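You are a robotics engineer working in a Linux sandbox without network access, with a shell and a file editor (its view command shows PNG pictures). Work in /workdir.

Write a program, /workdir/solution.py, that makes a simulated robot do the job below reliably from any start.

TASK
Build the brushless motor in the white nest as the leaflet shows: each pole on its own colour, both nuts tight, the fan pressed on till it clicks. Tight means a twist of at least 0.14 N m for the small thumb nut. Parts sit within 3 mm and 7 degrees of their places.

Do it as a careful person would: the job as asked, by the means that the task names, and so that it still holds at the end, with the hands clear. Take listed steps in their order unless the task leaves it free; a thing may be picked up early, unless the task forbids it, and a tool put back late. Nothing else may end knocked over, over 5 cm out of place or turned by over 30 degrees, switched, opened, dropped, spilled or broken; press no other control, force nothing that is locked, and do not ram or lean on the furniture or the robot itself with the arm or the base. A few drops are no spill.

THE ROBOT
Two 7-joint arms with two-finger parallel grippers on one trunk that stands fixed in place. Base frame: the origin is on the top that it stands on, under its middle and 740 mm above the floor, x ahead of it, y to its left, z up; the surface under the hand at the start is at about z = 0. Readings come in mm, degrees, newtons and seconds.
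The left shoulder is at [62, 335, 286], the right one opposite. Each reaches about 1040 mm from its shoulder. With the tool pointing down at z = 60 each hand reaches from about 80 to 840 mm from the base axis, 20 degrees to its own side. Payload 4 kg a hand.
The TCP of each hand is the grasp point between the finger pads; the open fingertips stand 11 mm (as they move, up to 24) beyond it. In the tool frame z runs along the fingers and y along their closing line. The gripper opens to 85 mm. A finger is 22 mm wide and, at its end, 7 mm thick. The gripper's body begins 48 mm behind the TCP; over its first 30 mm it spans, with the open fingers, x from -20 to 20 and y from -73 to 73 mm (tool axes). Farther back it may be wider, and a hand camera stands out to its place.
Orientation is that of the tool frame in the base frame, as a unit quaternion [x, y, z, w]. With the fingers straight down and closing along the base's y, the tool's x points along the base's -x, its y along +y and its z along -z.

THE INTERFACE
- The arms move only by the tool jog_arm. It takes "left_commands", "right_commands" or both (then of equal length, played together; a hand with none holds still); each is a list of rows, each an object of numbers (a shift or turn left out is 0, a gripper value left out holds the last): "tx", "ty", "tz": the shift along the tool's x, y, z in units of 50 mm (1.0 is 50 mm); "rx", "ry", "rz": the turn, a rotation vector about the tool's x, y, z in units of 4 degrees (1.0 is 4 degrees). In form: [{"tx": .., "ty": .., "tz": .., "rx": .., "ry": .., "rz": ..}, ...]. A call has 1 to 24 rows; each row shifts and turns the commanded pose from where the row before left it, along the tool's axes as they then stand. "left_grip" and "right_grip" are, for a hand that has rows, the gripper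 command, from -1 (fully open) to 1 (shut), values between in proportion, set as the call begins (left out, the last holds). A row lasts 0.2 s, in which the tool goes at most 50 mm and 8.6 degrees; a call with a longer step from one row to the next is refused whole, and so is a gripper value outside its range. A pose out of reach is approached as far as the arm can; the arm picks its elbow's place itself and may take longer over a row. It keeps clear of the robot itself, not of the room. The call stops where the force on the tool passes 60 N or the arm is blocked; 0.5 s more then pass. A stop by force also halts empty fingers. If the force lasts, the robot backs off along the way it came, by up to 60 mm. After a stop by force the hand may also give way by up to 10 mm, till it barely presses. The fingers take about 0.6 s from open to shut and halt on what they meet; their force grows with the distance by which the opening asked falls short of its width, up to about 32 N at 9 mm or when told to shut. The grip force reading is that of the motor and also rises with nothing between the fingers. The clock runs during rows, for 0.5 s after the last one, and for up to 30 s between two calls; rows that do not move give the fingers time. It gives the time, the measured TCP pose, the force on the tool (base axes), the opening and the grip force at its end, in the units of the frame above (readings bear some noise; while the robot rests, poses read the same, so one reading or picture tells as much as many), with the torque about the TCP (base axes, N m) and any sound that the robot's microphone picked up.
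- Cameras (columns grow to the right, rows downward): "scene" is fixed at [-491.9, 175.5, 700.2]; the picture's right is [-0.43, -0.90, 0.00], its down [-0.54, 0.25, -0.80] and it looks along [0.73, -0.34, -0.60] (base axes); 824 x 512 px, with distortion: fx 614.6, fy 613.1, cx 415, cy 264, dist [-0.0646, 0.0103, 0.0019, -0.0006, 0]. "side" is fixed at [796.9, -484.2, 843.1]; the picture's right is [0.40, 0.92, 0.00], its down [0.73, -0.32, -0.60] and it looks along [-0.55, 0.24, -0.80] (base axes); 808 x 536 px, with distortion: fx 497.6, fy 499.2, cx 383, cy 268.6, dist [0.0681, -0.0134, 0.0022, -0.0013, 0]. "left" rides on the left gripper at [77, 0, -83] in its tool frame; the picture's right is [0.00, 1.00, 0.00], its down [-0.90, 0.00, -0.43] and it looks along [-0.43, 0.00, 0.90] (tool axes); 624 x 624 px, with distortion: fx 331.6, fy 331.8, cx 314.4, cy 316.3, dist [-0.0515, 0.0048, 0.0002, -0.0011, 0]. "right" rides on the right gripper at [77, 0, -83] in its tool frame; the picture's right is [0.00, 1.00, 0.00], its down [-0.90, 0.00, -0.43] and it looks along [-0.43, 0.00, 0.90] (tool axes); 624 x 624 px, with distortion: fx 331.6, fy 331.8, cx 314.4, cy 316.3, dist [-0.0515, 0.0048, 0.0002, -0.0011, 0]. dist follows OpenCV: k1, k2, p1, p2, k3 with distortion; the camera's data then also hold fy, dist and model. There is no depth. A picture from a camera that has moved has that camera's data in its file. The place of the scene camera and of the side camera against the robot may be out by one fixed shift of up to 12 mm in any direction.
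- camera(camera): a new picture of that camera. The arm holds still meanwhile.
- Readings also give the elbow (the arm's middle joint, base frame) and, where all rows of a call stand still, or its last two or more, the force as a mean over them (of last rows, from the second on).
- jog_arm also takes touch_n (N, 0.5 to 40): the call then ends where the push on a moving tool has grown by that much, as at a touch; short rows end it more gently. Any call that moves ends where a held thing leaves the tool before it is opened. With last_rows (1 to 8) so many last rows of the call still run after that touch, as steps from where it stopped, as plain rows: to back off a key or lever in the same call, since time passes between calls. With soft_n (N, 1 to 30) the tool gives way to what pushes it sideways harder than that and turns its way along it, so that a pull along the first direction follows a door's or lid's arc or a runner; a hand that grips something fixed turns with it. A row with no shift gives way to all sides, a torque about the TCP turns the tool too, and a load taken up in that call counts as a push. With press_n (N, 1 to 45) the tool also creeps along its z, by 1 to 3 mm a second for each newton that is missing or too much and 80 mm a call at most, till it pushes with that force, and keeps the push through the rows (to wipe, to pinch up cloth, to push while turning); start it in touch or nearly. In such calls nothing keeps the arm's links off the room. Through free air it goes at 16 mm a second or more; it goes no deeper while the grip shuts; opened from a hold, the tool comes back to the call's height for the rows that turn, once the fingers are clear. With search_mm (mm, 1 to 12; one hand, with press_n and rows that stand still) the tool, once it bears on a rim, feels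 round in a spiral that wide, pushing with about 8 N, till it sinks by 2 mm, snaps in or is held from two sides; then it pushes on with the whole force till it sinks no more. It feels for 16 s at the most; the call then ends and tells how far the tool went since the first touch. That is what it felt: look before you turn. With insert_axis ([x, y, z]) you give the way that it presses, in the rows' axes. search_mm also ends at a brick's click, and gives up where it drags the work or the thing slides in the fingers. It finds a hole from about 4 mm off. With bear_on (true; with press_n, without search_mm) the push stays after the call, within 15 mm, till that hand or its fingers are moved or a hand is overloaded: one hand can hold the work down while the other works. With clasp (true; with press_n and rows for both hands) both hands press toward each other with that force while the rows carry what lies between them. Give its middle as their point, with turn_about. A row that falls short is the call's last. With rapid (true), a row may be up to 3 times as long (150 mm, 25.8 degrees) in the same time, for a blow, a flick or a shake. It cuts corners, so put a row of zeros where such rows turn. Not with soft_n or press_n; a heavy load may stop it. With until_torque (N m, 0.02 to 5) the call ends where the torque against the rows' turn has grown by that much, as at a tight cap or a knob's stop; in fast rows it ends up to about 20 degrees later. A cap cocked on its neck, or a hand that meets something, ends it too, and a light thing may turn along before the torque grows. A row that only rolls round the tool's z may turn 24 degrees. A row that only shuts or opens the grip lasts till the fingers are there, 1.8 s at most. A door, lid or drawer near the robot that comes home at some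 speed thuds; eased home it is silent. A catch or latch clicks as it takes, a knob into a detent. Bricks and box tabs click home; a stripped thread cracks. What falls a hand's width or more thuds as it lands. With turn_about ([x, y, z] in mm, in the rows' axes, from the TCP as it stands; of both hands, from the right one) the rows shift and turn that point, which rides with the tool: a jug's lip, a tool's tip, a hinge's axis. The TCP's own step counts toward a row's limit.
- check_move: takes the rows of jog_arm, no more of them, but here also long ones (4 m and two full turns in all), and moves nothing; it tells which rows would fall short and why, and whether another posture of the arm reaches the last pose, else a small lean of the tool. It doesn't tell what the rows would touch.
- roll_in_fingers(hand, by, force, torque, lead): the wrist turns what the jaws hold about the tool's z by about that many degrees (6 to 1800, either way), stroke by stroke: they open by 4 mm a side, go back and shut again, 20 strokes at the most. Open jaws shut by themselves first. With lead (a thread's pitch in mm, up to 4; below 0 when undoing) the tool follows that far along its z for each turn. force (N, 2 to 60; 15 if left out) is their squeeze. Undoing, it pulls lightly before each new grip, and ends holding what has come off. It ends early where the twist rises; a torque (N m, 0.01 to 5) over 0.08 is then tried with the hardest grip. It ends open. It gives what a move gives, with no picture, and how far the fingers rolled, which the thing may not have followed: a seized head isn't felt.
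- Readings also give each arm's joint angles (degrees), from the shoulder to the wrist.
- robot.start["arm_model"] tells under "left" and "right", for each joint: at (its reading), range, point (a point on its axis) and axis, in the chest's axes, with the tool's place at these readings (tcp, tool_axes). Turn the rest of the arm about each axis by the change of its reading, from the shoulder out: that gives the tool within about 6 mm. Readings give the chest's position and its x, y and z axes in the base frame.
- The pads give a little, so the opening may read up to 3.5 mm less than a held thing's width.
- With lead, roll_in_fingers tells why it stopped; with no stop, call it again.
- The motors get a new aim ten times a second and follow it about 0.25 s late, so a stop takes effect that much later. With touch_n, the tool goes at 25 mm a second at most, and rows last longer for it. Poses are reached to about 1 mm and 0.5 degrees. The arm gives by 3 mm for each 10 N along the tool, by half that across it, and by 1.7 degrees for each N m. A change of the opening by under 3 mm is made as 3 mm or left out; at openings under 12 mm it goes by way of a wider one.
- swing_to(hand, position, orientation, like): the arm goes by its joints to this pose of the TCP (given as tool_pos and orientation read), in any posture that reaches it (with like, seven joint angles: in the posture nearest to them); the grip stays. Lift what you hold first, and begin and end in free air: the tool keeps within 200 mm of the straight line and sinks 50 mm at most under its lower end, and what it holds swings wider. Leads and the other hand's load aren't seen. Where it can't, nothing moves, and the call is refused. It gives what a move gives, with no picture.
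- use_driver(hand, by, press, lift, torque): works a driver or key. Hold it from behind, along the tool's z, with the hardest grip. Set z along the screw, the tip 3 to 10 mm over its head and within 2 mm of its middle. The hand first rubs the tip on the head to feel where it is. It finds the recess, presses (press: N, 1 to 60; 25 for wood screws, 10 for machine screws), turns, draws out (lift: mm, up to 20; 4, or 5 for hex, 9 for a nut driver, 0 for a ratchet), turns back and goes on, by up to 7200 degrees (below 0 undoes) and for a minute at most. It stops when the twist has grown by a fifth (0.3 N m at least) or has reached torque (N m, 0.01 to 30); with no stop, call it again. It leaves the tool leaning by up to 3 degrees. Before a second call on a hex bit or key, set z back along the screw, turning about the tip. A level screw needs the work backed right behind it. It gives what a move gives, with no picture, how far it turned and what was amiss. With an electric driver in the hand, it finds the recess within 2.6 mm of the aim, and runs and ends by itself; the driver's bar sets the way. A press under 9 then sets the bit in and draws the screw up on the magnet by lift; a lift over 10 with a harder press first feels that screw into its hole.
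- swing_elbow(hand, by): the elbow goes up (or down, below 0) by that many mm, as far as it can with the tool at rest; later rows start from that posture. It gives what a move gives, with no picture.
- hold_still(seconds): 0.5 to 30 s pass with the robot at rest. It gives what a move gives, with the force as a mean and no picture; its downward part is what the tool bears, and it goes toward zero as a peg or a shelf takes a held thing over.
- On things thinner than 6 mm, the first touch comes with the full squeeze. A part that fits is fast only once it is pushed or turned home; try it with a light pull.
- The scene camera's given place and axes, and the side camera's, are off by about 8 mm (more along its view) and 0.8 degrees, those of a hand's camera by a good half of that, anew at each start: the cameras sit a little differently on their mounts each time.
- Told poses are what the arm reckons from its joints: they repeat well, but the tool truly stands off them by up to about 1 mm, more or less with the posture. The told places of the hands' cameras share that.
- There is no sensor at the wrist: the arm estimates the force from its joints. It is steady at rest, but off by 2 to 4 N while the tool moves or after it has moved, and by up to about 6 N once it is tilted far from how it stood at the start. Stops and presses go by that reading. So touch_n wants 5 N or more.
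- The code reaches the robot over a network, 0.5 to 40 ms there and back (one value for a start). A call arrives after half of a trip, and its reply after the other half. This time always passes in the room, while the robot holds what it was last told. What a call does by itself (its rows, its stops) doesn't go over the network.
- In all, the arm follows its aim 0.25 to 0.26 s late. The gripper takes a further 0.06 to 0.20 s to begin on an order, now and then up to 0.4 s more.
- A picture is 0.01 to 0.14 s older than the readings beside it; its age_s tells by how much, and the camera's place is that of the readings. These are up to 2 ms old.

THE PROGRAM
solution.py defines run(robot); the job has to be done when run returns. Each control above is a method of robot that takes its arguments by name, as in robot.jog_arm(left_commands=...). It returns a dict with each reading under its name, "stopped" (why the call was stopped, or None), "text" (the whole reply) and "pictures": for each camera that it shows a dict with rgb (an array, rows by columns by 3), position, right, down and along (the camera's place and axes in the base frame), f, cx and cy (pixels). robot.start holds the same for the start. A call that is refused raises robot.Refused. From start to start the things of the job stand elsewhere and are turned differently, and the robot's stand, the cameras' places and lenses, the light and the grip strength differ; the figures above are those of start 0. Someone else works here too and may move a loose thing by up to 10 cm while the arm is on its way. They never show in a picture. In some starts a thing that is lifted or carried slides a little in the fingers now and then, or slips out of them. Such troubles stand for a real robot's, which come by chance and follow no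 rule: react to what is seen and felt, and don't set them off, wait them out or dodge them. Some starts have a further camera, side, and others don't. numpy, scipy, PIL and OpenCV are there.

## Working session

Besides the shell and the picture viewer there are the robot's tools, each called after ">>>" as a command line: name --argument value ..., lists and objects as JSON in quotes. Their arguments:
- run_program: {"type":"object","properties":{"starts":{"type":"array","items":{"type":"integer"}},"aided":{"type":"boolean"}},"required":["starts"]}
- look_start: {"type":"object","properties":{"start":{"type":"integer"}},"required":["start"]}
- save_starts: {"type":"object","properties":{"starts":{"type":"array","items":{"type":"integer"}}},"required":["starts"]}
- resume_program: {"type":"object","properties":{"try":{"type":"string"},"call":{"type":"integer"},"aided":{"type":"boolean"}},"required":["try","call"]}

Start 0 reads:
time_s: 0.0
left_tool_pos: [458.7, -34.6, 359.9]
left_orientation: [-0.001, 1.0, -0.001, 0.0]
left_wrist_force: [0.0, 0.0, 0.0]
left_wrist_torque: [0.0, 0.0, 0.0]
left_gripper_width: 85.1
left_grasp_force: 0.1
left_joint angles: [25.3, 37.5, -41.1, 51.1, 23.9, 98.1, 123.5]
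left_elbow: [292.0, 228.0, 622.1]
right_tool_pos: [416.1, -469.6, 328.1]
right_orientation: [0.0, 1.0, 0.0, 0.001]
right_wrist_force: [0.0, 0.0, 0.0]
right_wrist_torque: [0.0, 0.0, 0.0]
right_gripper_width: 85.1
right_grasp_force: 0.1
right_joint angles: [24.1, 13.9, 58.5, 92.8, -12.0, 80.0, -144.3]
right_elbow: [159.9, -294.0, 693.1]
chest position: [0.1, -0.0, 285.8]
chest axes: [[1.0, 0.0002, 0.0], [-0.0002, 1.0, 0.0], [0.0, 0.0, 1.0]]
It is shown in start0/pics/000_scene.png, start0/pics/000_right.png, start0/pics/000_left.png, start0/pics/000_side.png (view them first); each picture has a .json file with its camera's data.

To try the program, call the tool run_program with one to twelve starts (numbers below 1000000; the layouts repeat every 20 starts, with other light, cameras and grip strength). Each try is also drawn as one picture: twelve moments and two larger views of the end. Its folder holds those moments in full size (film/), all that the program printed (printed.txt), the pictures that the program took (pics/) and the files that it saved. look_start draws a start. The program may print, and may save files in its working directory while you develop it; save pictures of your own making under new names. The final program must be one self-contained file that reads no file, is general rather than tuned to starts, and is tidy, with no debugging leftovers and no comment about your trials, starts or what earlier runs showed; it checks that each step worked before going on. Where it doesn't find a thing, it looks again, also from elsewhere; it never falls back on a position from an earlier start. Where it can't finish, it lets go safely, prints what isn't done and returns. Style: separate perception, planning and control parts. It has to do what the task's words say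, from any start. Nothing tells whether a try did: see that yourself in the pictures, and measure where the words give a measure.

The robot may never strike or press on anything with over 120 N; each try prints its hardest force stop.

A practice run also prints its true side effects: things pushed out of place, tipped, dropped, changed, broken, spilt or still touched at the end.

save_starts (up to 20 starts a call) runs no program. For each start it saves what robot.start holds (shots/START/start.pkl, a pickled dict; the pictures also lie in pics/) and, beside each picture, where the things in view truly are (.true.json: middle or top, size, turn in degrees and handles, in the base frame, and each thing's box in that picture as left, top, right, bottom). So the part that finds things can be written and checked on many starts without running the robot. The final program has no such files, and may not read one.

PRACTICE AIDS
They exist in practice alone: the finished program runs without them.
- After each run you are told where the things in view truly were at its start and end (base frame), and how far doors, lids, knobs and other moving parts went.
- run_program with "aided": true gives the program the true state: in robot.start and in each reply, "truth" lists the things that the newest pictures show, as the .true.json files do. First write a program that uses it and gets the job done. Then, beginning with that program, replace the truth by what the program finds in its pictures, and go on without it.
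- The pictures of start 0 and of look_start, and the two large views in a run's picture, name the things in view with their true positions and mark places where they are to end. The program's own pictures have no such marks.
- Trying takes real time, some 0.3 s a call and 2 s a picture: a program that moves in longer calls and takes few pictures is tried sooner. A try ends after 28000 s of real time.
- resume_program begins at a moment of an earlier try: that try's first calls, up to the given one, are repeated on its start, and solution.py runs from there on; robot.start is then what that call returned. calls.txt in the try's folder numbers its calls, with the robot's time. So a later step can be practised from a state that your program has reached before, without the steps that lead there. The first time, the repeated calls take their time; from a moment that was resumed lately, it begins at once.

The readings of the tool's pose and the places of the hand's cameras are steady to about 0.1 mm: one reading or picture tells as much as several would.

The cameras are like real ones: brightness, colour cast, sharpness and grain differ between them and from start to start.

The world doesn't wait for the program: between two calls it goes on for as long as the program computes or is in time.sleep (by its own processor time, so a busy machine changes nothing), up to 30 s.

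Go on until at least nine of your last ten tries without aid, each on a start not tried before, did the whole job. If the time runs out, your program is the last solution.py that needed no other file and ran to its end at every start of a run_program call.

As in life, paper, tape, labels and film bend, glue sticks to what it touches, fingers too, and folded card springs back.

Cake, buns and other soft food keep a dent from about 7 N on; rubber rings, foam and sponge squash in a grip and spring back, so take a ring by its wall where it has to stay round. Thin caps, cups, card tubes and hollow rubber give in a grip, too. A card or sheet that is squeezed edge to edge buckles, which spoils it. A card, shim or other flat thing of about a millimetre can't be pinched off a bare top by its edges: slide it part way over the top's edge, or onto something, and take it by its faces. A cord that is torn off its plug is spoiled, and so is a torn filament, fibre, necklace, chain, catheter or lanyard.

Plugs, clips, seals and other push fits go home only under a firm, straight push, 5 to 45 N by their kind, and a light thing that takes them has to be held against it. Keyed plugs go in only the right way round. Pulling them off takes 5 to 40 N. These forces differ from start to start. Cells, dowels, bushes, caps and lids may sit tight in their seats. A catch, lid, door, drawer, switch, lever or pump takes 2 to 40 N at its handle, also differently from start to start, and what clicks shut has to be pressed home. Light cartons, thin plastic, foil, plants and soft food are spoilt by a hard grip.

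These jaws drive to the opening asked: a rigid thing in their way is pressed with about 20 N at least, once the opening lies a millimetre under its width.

```bash
cd /workdir; ls -laR . | head -50; nproc; free -g; python3 -c "import numpy, scipy, cv2, PIL; print(numpy.__version__, scipy.__version__, cv2.__version__, PIL.__version__)"; python3 --version
```

```text
.:
total 16
drwxr-xr-x  4 agent agent 4096 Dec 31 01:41 .
drwxr-xr-x 22 root  root  4096 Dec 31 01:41 ..
drwxr-xr-x  2 agent agent 4096 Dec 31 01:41 pics
drwxr-xr-x  3 agent agent 4096 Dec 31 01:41 start0

./pics:
total 8
drwxr-xr-x 2 agent agent 4096 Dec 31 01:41 .
drwxr-xr-x 4 agent agent 4096 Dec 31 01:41 ..

./start0:
total 12
drwxr-xr-x 3 agent agent 4096 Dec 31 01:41 .
drwxr-xr-x 4 agent agent 4096 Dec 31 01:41 ..
drwxr-xr-x 2 agent agent 4096 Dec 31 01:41 pics

./start0/pics:
total 2292
drwxr-xr-x 2 agent agent   4096 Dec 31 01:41 .
drwxr-xr-x 3 agent agent   4096 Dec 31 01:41 ..
-rw-r--r-- 1 agent agent    273 Jan  1  1970 000_left.json
-rw-r--r-- 1 agent agent 601024 Jan  1  1970 000_left.png
-rw-r--r-- 1 agent agent    273 Jan  1  1970 000_right.json
-rw-r--r-- 1 agent agent 471672 Jan  1  1970 000_right.png
-rw-r--r-- 1 agent agent    275 Jan  1  1970 000_scene.json
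-rw-r--r-- 1 agent agent 634006 Jan  1  1970 000_scene.png
-rw-r--r-- 1 agent agent    272 Jan  1  1970 000_side.json
-rw-r--r-- 1 agent agent 609522 Jan  1  1970 000_side.png
2
               total        used        free      shared  buff/cache   available
Mem:               3           0           3           0           0           3
Swap:              0           0           0
2.3.5 1.16.1 4.12.0 12.3.0
Python 3.13.15
```

View /workdir/start0/pics/000_scene.png

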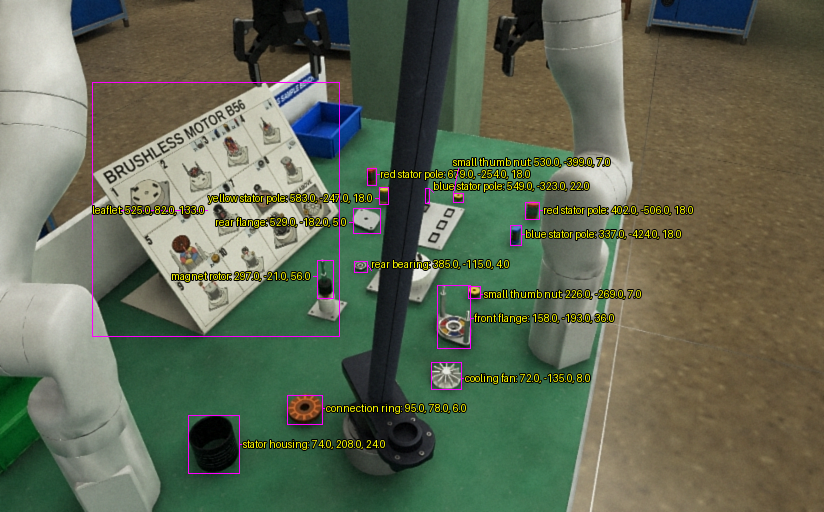

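View /workdir/start0/pics/000_right.png

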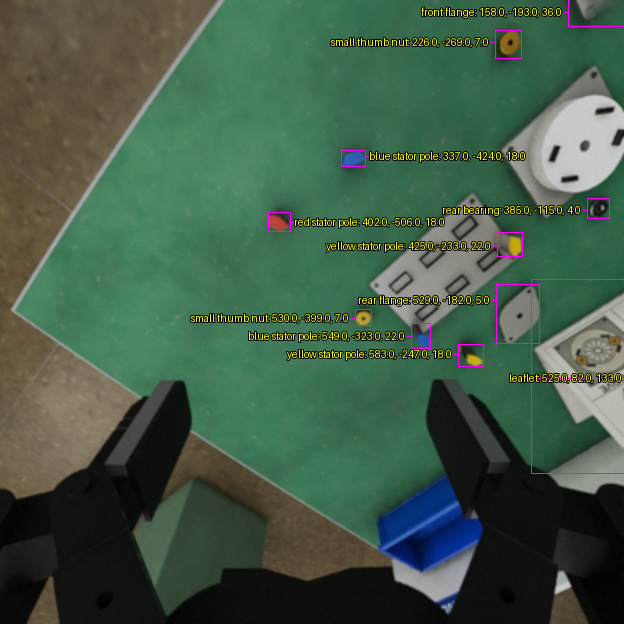

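View /workdir/start0/pics/000_left.png

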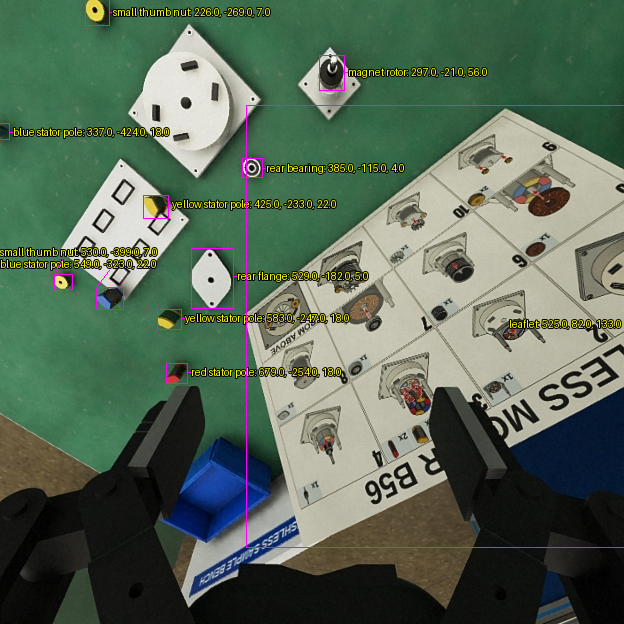

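View /workdir/start0/pics/000_side.png

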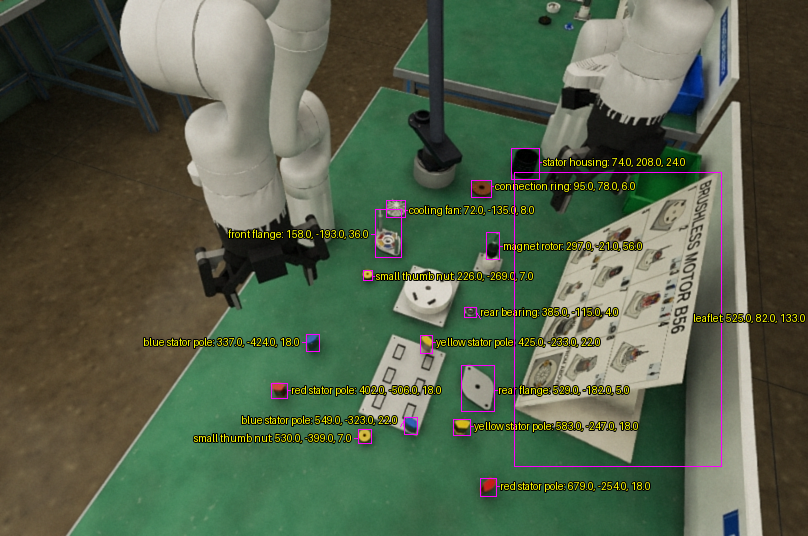

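>>> save_starts --starts '[0,1,2,3,4,5,6,7,8,9,10,11,12,13,14,15,16,17,18,19]'

```text
shots/0: start.pkl, pics/000_scene.true.json, pics/000_right.true.json, pics/000_left.true.json, pics/000_side.true.json
shots/1: start.pkl, pics/000_scene.true.json, pics/000_right.true.json, pics/000_left.true.json, pics/000_side.true.json
shots/2: start.pkl, pics/000_scene.true.json, pics/000_right.true.json, pics/000_left.true.json, pics/000_side.true.json
shots/3: start.pkl, pics/000_scene.true.json, pics/000_right.true.json, pics/000_left.true.json, pics/000_side.true.json
shots/4: start.pkl, pics/000_scene.true.json, pics/000_right.true.json, pics/000_left.true.json, pics/000_side.true.json
shots/5: start.pkl, pics/000_scene.true.json, pics/000_right.true.json, pics/000_left.true.json, pics/000_side.true.json
shots/6: start.pkl, pics/000_scene.true.json, pics/000_right.true.json, pics/000_left.true.json, pics/000_side.true.json
shots/7: start.pkl, pics/000_scene.true.json, pics/000_right.true.json, pics/000_left.true.json, pics/000_side.true.json
shots/8: start.pkl, pics/000_scene.true.json, pics/000_right.true.json, pics/000_left.true.json, pics/000_side.true.json
shots/9: start.pkl, pics/000_scene.true.json, pics/000_right.true.json, pics/000_left.true.json, pics/000_side.true.json
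shots/10: start.pkl, pics/000_scene.true.json, pics/000_right.true.json, pics/000_left.true.json, pics/000_side.true.json
shots/11: start.pkl, pics/000_scene.true.json, pics/000_right.true.json, pics/000_left.true.json, pics/000_side.true.json
shots/12: start.pkl, pics/000_scene.true.json, pics/000_right.true.json, pics/000_left.true.json, pics/000_side.true.json
shots/13: start.pkl, pics/000_scene.true.json, pics/000_right.true.json, pics/000_left.true.json, pics/000_side.true.json
shots/14: start.pkl, pics/000_scene.true.json, pics/000_right.true.json, pics/000_left.true.json, pics/000_side.true.json
shots/15: start.pkl, pics/000_scene.true.json, pics/000_right.true.json, pics/000_left.true.json, pics/000_side.true.json
shots/16: start.pkl, pics/000_scene.true.json, pics/000_right.true.json, pics/000_left.true.json, pics/000_side.true.json
shots/17: start.pkl, pics/000_scene.true.json, pics/000_right.true.json, pics/000_left.true.json, pics/000_side.true.json
shots/18: start.pkl, pics/000_scene.true.json, pics/000_right.true.json, pics/000_left.true.json, pics/000_side.true.json
shots/19: start.pkl, pics/000_scene.true.json, pics/000_right.true.json, pics/000_left.true.json, pics/000_side.true.json
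```

```bash
cd /workdir; for f in start0/pics/*.json; do echo $f; cat $f; echo; done
```

```text
start0/pics/000_left.json
{"position": [381.6, -34.4, 441.9], "right": [-0.0013, 1.0, -0.0012], "down": [0.9025, 0.0017, 0.4307], "along": [0.4307, -0.0006, -0.9025], "f": 331.6, "cx": 314.4, "cy": 316.3, "fy": 331.8, "dist": [-0.0515, 0.0048, 0.0002, -0.0011, 0], "model": "radial", "age_s": 0.043}
start0/pics/000_right.json
{"position": [338.5, -469.4, 410.7], "right": [0.001, 1.0, -0.0005], "down": [0.9021, -0.0007, 0.4316], "along": [0.4316, -0.0009, -0.9021], "f": 331.6, "cx": 314.4, "cy": 316.3, "fy": 331.8, "dist": [-0.0515, 0.0048, 0.0002, -0.0011, 0], "model": "radial", "age_s": 0.039}
start0/pics/000_scene.json
{"position": [-491.9, 175.5, 700.2], "right": [-0.4259, -0.9048, 0.0], "down": [-0.5404, 0.2544, -0.802], "along": [0.7257, -0.3415, -0.5973], "f": 614.6, "cx": 415.0, "cy": 264.0, "fy": 613.1, "dist": [-0.0646, 0.0103, 0.0019, -0.0006, 0], "model": "radial", "age_s": 0.045}
start0/pics/000_side.json
{"position": [796.9, -484.2, 843.1], "right": [0.3982, 0.9173, 0.0], "down": [0.7325, -0.318, -0.602], "along": [-0.5522, 0.2397, -0.7985], "f": 497.6, "cx": 383.0, "cy": 268.6, "fy": 499.2, "dist": [0.0681, -0.0134, 0.0022, -0.0013, 0], "model": "radial", "age_s": 0.049}
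```

```bash
cd /workdir; ls -la shots/0 shots/0/pics; cat shots/0/pics/000_side.true.json; echo; python3 -c "
import pickle
s=pickle.load(open('shots/0/start.pkl','rb'))
for k,v in s.items():
    if k=='pictures':
        for c,p in v.items(): print(c,{a:(b if a!='rgb' else b.shape) for a,b in p.items()})
    else: print(k,':',v)
"
```

```text
shots/0:
total 4804
drwxr-xr-x  3 agent agent    4096 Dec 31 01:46 .
drwxr-xr-x 22 agent agent    4096 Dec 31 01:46 ..
drwxr-xr-x  2 agent agent    4096 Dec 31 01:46 pics
-rw-r--r--  1 agent agent 4906711 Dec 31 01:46 start.pkl

shots/0/pics:
total 2332
drwxr-xr-x 2 agent agent   4096 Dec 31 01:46 .
drwxr-xr-x 3 agent agent   4096 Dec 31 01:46 ..
-rw-r--r-- 1 agent agent    273 Jan  1  1970 000_left.json
-rw-r--r-- 1 agent agent 607368 Jan  1  1970 000_left.png
-rw-r--r-- 1 agent agent   2578 Jan  1  1970 000_left.true.json
-rw-r--r-- 1 agent agent    273 Jan  1  1970 000_right.json
-rw-r--r-- 1 agent agent 474125 Jan  1  1970 000_right.png
-rw-r--r-- 1 agent agent   2584 Jan  1  1970 000_right.true.json
-rw-r--r-- 1 agent agent    275 Jan  1  1970 000_scene.json
-rw-r--r-- 1 agent agent 643578 Jan  1  1970 000_scene.png
-rw-r--r-- 1 agent agent   2702 Jan  1  1970 000_scene.true.json
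-rw-r--r-- 1 agent agent    272 Jan  1  1970 000_side.json
-rw-r--r-- 1 agent agent 613496 Jan  1  1970 000_side.png
-rw-r--r-- 1 agent agent   2733 Jan  1  1970 000_side.true.json
{"time_s": 0.0, "things": [{"name": "front flange", "centre": [158.0, -193.0, 36.0], "size": [86.0, 56.0, 72.0], "yaw": -175.0, "tilt": 0, "foot_top_z": [0.0, 73.0], "box": [375, 209, 401, 257]}, {"name": "red stator pole", "centre": [679.0, -254.0, 18.0], "size": [12.0, 24.0, 36.0], "yaw": 13.0, "tilt": 0, "foot_top_z": [0.0, 36.0], "box": [480, 478, 496, 496]}, {"name": "yellow stator pole", "centre": [583.0, -247.0, 18.0], "size": [12.0, 24.0, 36.0], "yaw": 154.0, "tilt": 0, "foot_top_z": [0.0, 36.0], "box": [453, 419, 470, 435]}, {"name": "blue stator pole", "centre": [549.0, -323.0, 22.0], "size": [12.0, 24.0, 36.0], "yaw": -55.0, "tilt": 0, "foot_top_z": [4.0, 40.0], "box": [404, 417, 417, 434]}, {"name": "red stator pole", "centre": [402.0, -506.0, 18.0], "size": [12.0, 24.0, 36.0], "yaw": 151.0, "tilt": 0, "foot_top_z": [0.0, 36.0], "box": [271, 383, 287, 398]}, {"name": "yellow stator pole", "centre": [425.0, -233.0, 22.0], "size": [12.0, 24.0, 36.0], "yaw": -70.0, "tilt": 0, "foot_top_z": [4.0, 40.0], "box": [420, 335, 432, 353]}, {"name": "blue stator pole", "centre": [337.0, -424.0, 18.0], "size": [12.0, 24.0, 36.0], "yaw": 18.0, "tilt": 0, "foot_top_z": [0.0, 36.0], "box": [306, 334, 319, 351]}, {"name": "magnet rotor", "centre": [297.0, -21.0, 56.0], "size": [23.0, 23.0, 100.0], "yaw": -45.0, "tilt": 0, "foot_top_z": [6.0, 106.0], "box": [486, 232, 499, 259]}, {"name": "connection ring", "centre": [95.0, 78.0, 6.0], "size": [48.0, 48.0, 12.0], "yaw": -169.0, "tilt": 0, "foot_top_z": [0.0, 12.0], "box": [471, 180, 491, 197]}, {"name": "stator housing", "centre": [74.0, 208.0, 24.0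], "size": [56.0, 56.0, 48.0], "yaw": -28.0, "tilt": 0, "foot_top_z": [0.0, 48.0], "box": [511, 148, 539, 179]}, {"name": "rear bearing", "centre": [385.0, -115.0, 4.0], "size": [22.0, 22.0, 7.0], "yaw": -170.0, "tilt": 0, "foot_top_z": [0.0, 7.0], "box": [464, 307, 476, 317]}, {"name": "rear flange", "centre": [529.0, -182.0, 5.0], "size": [86.0, 56.0, 9.0], "yaw": 175.0, "tilt": 0, "foot_top_z": [0.0, 9.0], "box": [461, 365, 494, 411]}, {"name": "small thumb nut", "centre": [530.0, -399.0, 7.0], "size": [20.0, 20.0, 13.0], "yaw": 165.0, "tilt": 0, "foot_top_z": [0.0, 13.0], "box": [358, 429, 371, 443]}, {"name": "small thumb nut", "centre": [226.0, -269.0, 7.0], "size": [20.0, 20.0, 13.0], "yaw": 66.0, "tilt": 0, "foot_top_z": [0.0, 13.0], "box": [363, 270, 372, 280]}, {"name": "cooling fan", "centre": [72.0, -135.0, 8.0], "size": [44.0, 44.0, 15.0], "yaw": -91.0, "tilt": 0, "foot_top_z": [0.0, 15.0], "box": [386, 200, 405, 217]}, {"name": "leaflet", "centre": [525.0, 82.0, 133.0], "size": [420.0, 193.0, 265.0], "yaw": -51.0, "tilt": 0, "foot_top_z": [0.0, 265.0], "box": [514, 172, 721, 466]}]}
stopped : None
text : time_s: 0.0
left_tool_pos: [458.7, -34.6, 359.9]
left_orientation: [-0.001, 1.0, -0.001, 0.0]
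left_wrist_force: [0.0, 0.0, 0.0]
left_wrist_torque: [0.0, 0.0, 0.0]
left_gripper_width: 85.1
left_grasp_force: 0.1
left_joint angles: [25.3, 37.5, -41.1, 51.1, 23.9, 98.1, 123.5]
left_elbow: [292.0, 228.0, 622.1]
right_tool_pos: [416.1, -469.6, 328.1]
right_orientation: [0.0, 1.0, 0.0, 0.001]
right_wrist_force: [0.0, 0.0, 0.0]
right_wrist_torque: [0.0, 0.0, 0.0]
right_gripper_width: 85.1
right_grasp_force: 0.1
right_joint angles: [24.1, 13.9, 58.5, 92.8, -12.0, 80.0, -144.3]
right_elbow: [159.9, -294.0, 693.1]
chest position: [0.1, -0.0, 285.8]
chest axes: [[1.0, 0.0002, 0.0], [-0.0002, 1.0, 0.0], [0.0, 0.0, 1.0]]
time_s : 0.0
left_tool_pos : [458.7, -34.6, 359.9]
left_orientation : [-0.001, 1.0, -0.001, 0.0]
left_wrist_force : [0.0, 0.0, 0.0]
left_wrist_torque : [0.0, 0.0, 0.0]
left_gripper_width : 85.1
left_grasp_force : 0.1
left_joint angles : [25.3, 37.5, -41.1, 51.1, 23.9, 98.1, 123.5]
left_elbow : [292.0, 228.0, 622.1]
right_tool_pos : [416.1, -469.6, 328.1]
right_orientation : [0.0, 1.0, 0.0, 0.001]
right_wrist_force : [0.0, 0.0, 0.0]
right_wrist_torque : [0.0, 0.0, 0.0]
right_gripper_width : 85.1
right_grasp_force : 0.1
right_joint angles : [24.1, 13.9, 58.5, 92.8, -12.0, 80.0, -144.3]
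right_elbow : [159.9, -294.0, 693.1]
chest position : [0.1, -0.0, 285.8]
chest axes : [[1.0, 0.0002, 0.0], [-0.0002, 1.0, 0.0], [0.0, 0.0, 1.0]]
scene {'position': array([-491.9,  175.5,  700.2]), 'right': array([-0.4259, -0.9048,  0.    ]), 'down': array([-0.5404,  0.2544, -0.802 ]), 'along': array([ 0.7257, -0.3415, -0.5973]), 'f': 614.6, 'cx': 415.0, 'cy': 264.0, 'fy': 613.1, 'dist': array([-0.0646,  0.0103,  0.0019, -0.0006,  0.    ]), 'model': 'radial', 'age_s': 0.045, 'rgb': (512, 824, 3)}
right {'position': array([ 338.5, -469.4,  410.7]), 'right': array([ 1.e-03,  1.e+00, -5.e-04]), 'down': array([ 9.021e-01, -7.000e-04,  4.316e-01]), 'along': array([ 4.316e-01, -9.000e-04, -9.021e-01]), 'f': 331.6, 'cx': 314.4, 'cy': 316.3, 'fy': 331.8, 'dist': array([-0.0515,  0.0048,  0.0002, -0.0011,  0.    ]), 'model': 'radial', 'age_s': 0.039, 'rgb': (624, 624, 3)}
left {'position': array([381.6, -34.4, 441.9]), 'right': array([-0.0013,  1.    , -0.0012]), 'down': array([0.9025, 0.0017, 0.4307]), 'along': array([ 4.307e-01, -6.000e-04, -9.025e-01]), 'f': 331.6, 'cx': 314.4, 'cy': 316.3, 'fy': 331.8, 'dist': array([-0.0515,  0.0048,  0.0002, -0.0011,  0.    ]), 'model': 'radial', 'age_s': 0.043, 'rgb': (624, 624, 3)}
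side {'position': array([ 796.9, -484.2,  843.1]), 'right': array([0.3982, 0.9173, 0.    ]), 'down': array([ 0.7325, -0.318 , -0.602 ]), 'along': array([-0.5522,  0.2397, -0.7985]), 'f': 497.6, 'cx': 383.0, 'cy': 268.6, 'fy': 499.2, 'dist': array([ 0.0681, -0.0134,  0.0022, -0.0013,  0.    ]), 'model': 'radial', 'age_s': 0.049, 'rgb': (536, 808, 3)}
arm_model : {'left': {'at': [25.3, 37.52, -41.14, 51.06, 23.87, 98.07, 123.48], 'range': [[-175.0, 175.0], [-126.0, 126.0], [-175.0, 175.0], [2.0, 145.0], [-175.0, 175.0], [-117.0, 117.0], [-175.0, 175.0]], 'point': [[60.0, 330.0, -128.3], [62.3, 334.9, 0.0], [180.9, 285.9, 166.9], [291.6, 228.2, 336.3], [400.7, 53.4, 368.5], [458.5, -34.1, 383.5], [458.5, -34.4, 216.0]], 'axis': [[0.0, 0.0, -1.0], [0.4273, 0.9041, 0.0], [0.5506, -0.2602, 0.7932], [0.7936, 0.4579, -0.4007], [0.5475, -0.8247, 0.1419], [0.8332, 0.553, -0.0001], [0.0007, -0.0012, -1.0]], 'slides': [False, False, False, False, False, False, False], 'tcp': [458.6, -34.5, 74.0], 'tool_axes': [[-1.0, -0.0016, -0.0007], [-0.0016, 1.0, -0.0012], [0.0007, -0.0012, -1.0]]}, 'right': {'at': [24.15, 13.88, 58.49, 92.79, -12.01, 79.98, -144.34], 'range': [[-175.0, 175.0], [-126.0, 126.0], [-175.0, 175.0], [2.0, 145.0], [-175.0, 175.0], [-117.0, 117.0], [-175.0, 175.0]], 'point': [[60.0, -330.0, -128.3], [62.2, -334.9, 0.0], [110.8, -320.1, 204.3], [160.3, -294.2, 407.2], [330.6, -408.8, 370.0], [415.4, -469.5, 351.7], [415.8, -469.4, 184.2]], 'axis': [[0.0, 0.0, 1.0], [-0.4091, 0.9125, 0.0], [-0.2188, -0.0981, -0.9708], [0.5414, 0.8155, -0.2045], [-0.8002, 0.5745, 0.1725], [0.5833, 0.8123, 0.0006], [-0.0016, 0.0005, 1.0]], 'slides': [False, False, False, False, False, False, False], 'tcp': [416.0, -469.5, 42.2], 'tool_axes': [[-1.0, 0.0003, -0.0016], [0.0003, 1.0, -0.0005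], [0.0016, -0.0005, -1.0]]}}
```

```bash
cd /workdir; mkdir -p tmp; cat > tmp/mont.py <<'E'
import pickle, numpy as np, cv2, json, glob
ims=[]
for i in range(20):
    s=pickle.load(open(f'shots/{i}/start.pkl','rb'))
    print(i, list(s['pictures']), s['left_tool_pos'], s['right_tool_pos'], s['left_orientation'], s['chest position'], s['pictures']['scene']['position'], s['pictures']['scene']['rgb'].shape, s['pictures']['left']['rgb'].shape, s['pictures']['left']['f'], s['pictures']['right']['f'])
    im=s['pictures']['scene']['rgb']
    im=cv2.resize(im,(640,400)); cv2.putText(im,str(i),(5,25),0,0.9,(255,255,0),2)
    ims.append(im)
for k in range(0,20,6):
    g=ims[k:k+6]
    while len(g)<6: g.append(np.zeros_like(ims[0]))
    m=np.vstack([np.hstack(g[0:3]),np.hstack(g[3:6])])
    cv2.imwrite(f'tmp/m{k}.png',m[...,::-1])
E
python3 tmp/mont.py
```

```text
0 ['scene', 'right', 'left', 'side'] [458.7, -34.6, 359.9] [416.1, -469.6, 328.1] [-0.001, 1.0, -0.001, 0.0] [0.1, -0.0, 285.8] [-491.9  175.5  700.2] (512, 824, 3) (624, 624, 3) 331.6 331.6
1 ['scene', 'right', 'left', 'side'] [540.9, 50.6, 350.9] [435.9, -450.9, 345.6] [0.0, 1.0, 0.0, 0.0] [-0.1, -0.1, 285.6] [969.8 110.  616.5] (512, 824, 3) (624, 624, 3) 331.6 331.6
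2 ['scene', 'right', 'left', 'side'] [478.0, 258.2, 279.0] [438.7, -137.3, 281.7] [0.001, 1.0, 0.0, 0.0] [-0.0, -0.2, 285.8] [1143.5 -610.4  832.3] (512, 824, 3) (624, 624, 3) 331.6 331.6
3 ['scene', 'right', 'left', 'side'] [361.7, 103.2, 349.2] [376.7, -263.6, 325.6] [0.0, 1.0, 0.0, 0.0] [-0.1, -0.0, 285.9] [977.6 255.5 751.5] (512, 824, 3) (624, 624, 3) 331.6 331.6
4 ['scene', 'right', 'left', 'side'] [490.8, 483.7, 334.8] [376.1, 7.8, 323.4] [0.001, 1.0, 0.0, -0.001] [-0.1, -0.1, 285.7] [821.  330.4 871.8] (512, 824, 3) (624, 624, 3) 331.6 331.6
5 ['scene', 'right', 'left', 'side'] [410.4, 446.3, 275.5] [375.5, -18.9, 341.8] [0.001, 1.0, 0.0, 0.001] [-0.0, -0.1, 285.7] [-210.9 -408.   770.4] (512, 824, 3) (624, 624, 3) 331.6 331.6
6 ['scene', 'right', 'left', 'side'] [433.3, 156.3, 287.5] [437.0, -144.0, 256.4] [0.0, 1.0, 0.0, 0.002] [0.1, -0.0, 285.6] [   33.9 -1319.7  1035.1] (512, 824, 3) (624, 624, 3) 331.6 331.6
7 ['scene', 'right', 'left', 'side'] [409.1, 210.9, 355.7] [433.8, -153.9, 285.1] [0.0, 1.0, -0.001, 0.003] [-0.2, 0.0, 285.9] [736.2 527.4 654.7] (512, 824, 3) (624, 624, 3) 331.6 331.6
8 ['scene', 'right', 'left', 'side'] [467.5, 417.8, 259.6] [376.3, -4.8, 267.3] [0.0, 1.0, 0.0, -0.001] [-0.1, -0.1, 285.9] [915.2 154.  765.3] (512, 824, 3) (624, 624, 3) 331.6 331.6
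9 ['scene', 'right', 'left', 'side'] [441.8, 128.5, 296.0] [401.7, -223.1, 358.8] [0.0, 1.0, 0.0, 0.0] [-0.1, 0.0, 285.8] [867.4  74.9 863.9] (512, 824, 3) (624, 624, 3) 331.6 331.6
10 ['scene', 'right', 'left', 'side'] [540.5, 58.5, 295.3] [502.0, -399.7, 288.6] [-0.002, 1.0, 0.0, 0.0] [-0.0, 0.1, 285.7] [593.9 651.5 663.3] (512, 824, 3) (624, 624, 3) 331.6 331.6
11 ['scene', 'right', 'left', 'side'] [436.5, 324.0, 277.7] [375.6, -22.2, 256.6] [0.0, 1.0, 0.0, 0.001] [-0.0, 0.1, 285.7] [720.3  20.5 901.1] (512, 824, 3) (624, 624, 3) 331.6 331.6
12 ['scene', 'right', 'left', 'side'] [429.3, 164.7, 292.2] [417.4, -194.0, 341.3] [0.0, 1.0, 0.0, 0.0] [0.0, -0.1, 285.8] [ 884.6 -450.3  634.8] (512, 824, 3) (624, 624, 3) 331.6 331.6
13 ['scene', 'right', 'left', 'side'] [441.5, 128.4, 302.7] [469.9, -273.4, 335.4] [0.0, 1.0, 0.001, 0.0] [0.1, -0.1, 285.8] [-372.9 -673.6 1097.7] (512, 824, 3) (624, 624, 3) 331.6 331.6
14 ['scene', 'right', 'left', 'side'] [465.2, 279.9, 276.0] [366.2, -88.7, 344.2] [0.0, 1.0, 0.0, -0.002] [0.2, -0.1, 285.7] [858.   60.4 923. ] (512, 824, 3) (624, 624, 3) 331.6 331.6
15 ['scene', 'right', 'left', 'side'] [536.5, 84.4, 330.3] [521.5, -447.5, 315.2] [0.001, 1.0, 0.001, 0.0] [-0.1, -0.2, 285.8] [243.3 851.5 700.8] (512, 824, 3) (624, 624, 3) 331.6 331.6
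16 ['scene', 'right', 'left', 'side'] [446.4, 441.4, 279.4] [376.0, 13.7, 297.4] [0.0, 1.0, 0.0, 0.0] [-0.0, -0.2, 285.8] [-612.5   35.4  705.4] (512, 824, 3) (624, 624, 3) 331.6 331.6
17 ['scene', 'right', 'left', 'side'] [412.3, 202.8, 321.9] [426.6, -173.9, 308.1] [0.0, 1.0, 0.0, 0.0] [0.3, 0.2, 285.9] [-215.1 -244.   895.6] (512, 824, 3) (624, 624, 3) 331.6 331.6
18 ['scene', 'right', 'left', 'side'] [441.9, 128.2, 252.0] [426.5, -171.7, 304.7] [0.0, 1.0, 0.0, 0.001] [0.2, -0.0, 285.6] [ 192.8 -797.4  701.2] (512, 824, 3) (624, 624, 3) 331.6 331.6
19 ['scene', 'right', 'left', 'side'] [493.1, 228.0, 278.8] [442.8, -123.5, 263.5] [0.0, 1.0, 0.0, 0.0] [-0.2, 0.0, 285.8] [820.7 282.  809.3] (512, 824, 3) (624, 624, 3) 331.6 331.6
```

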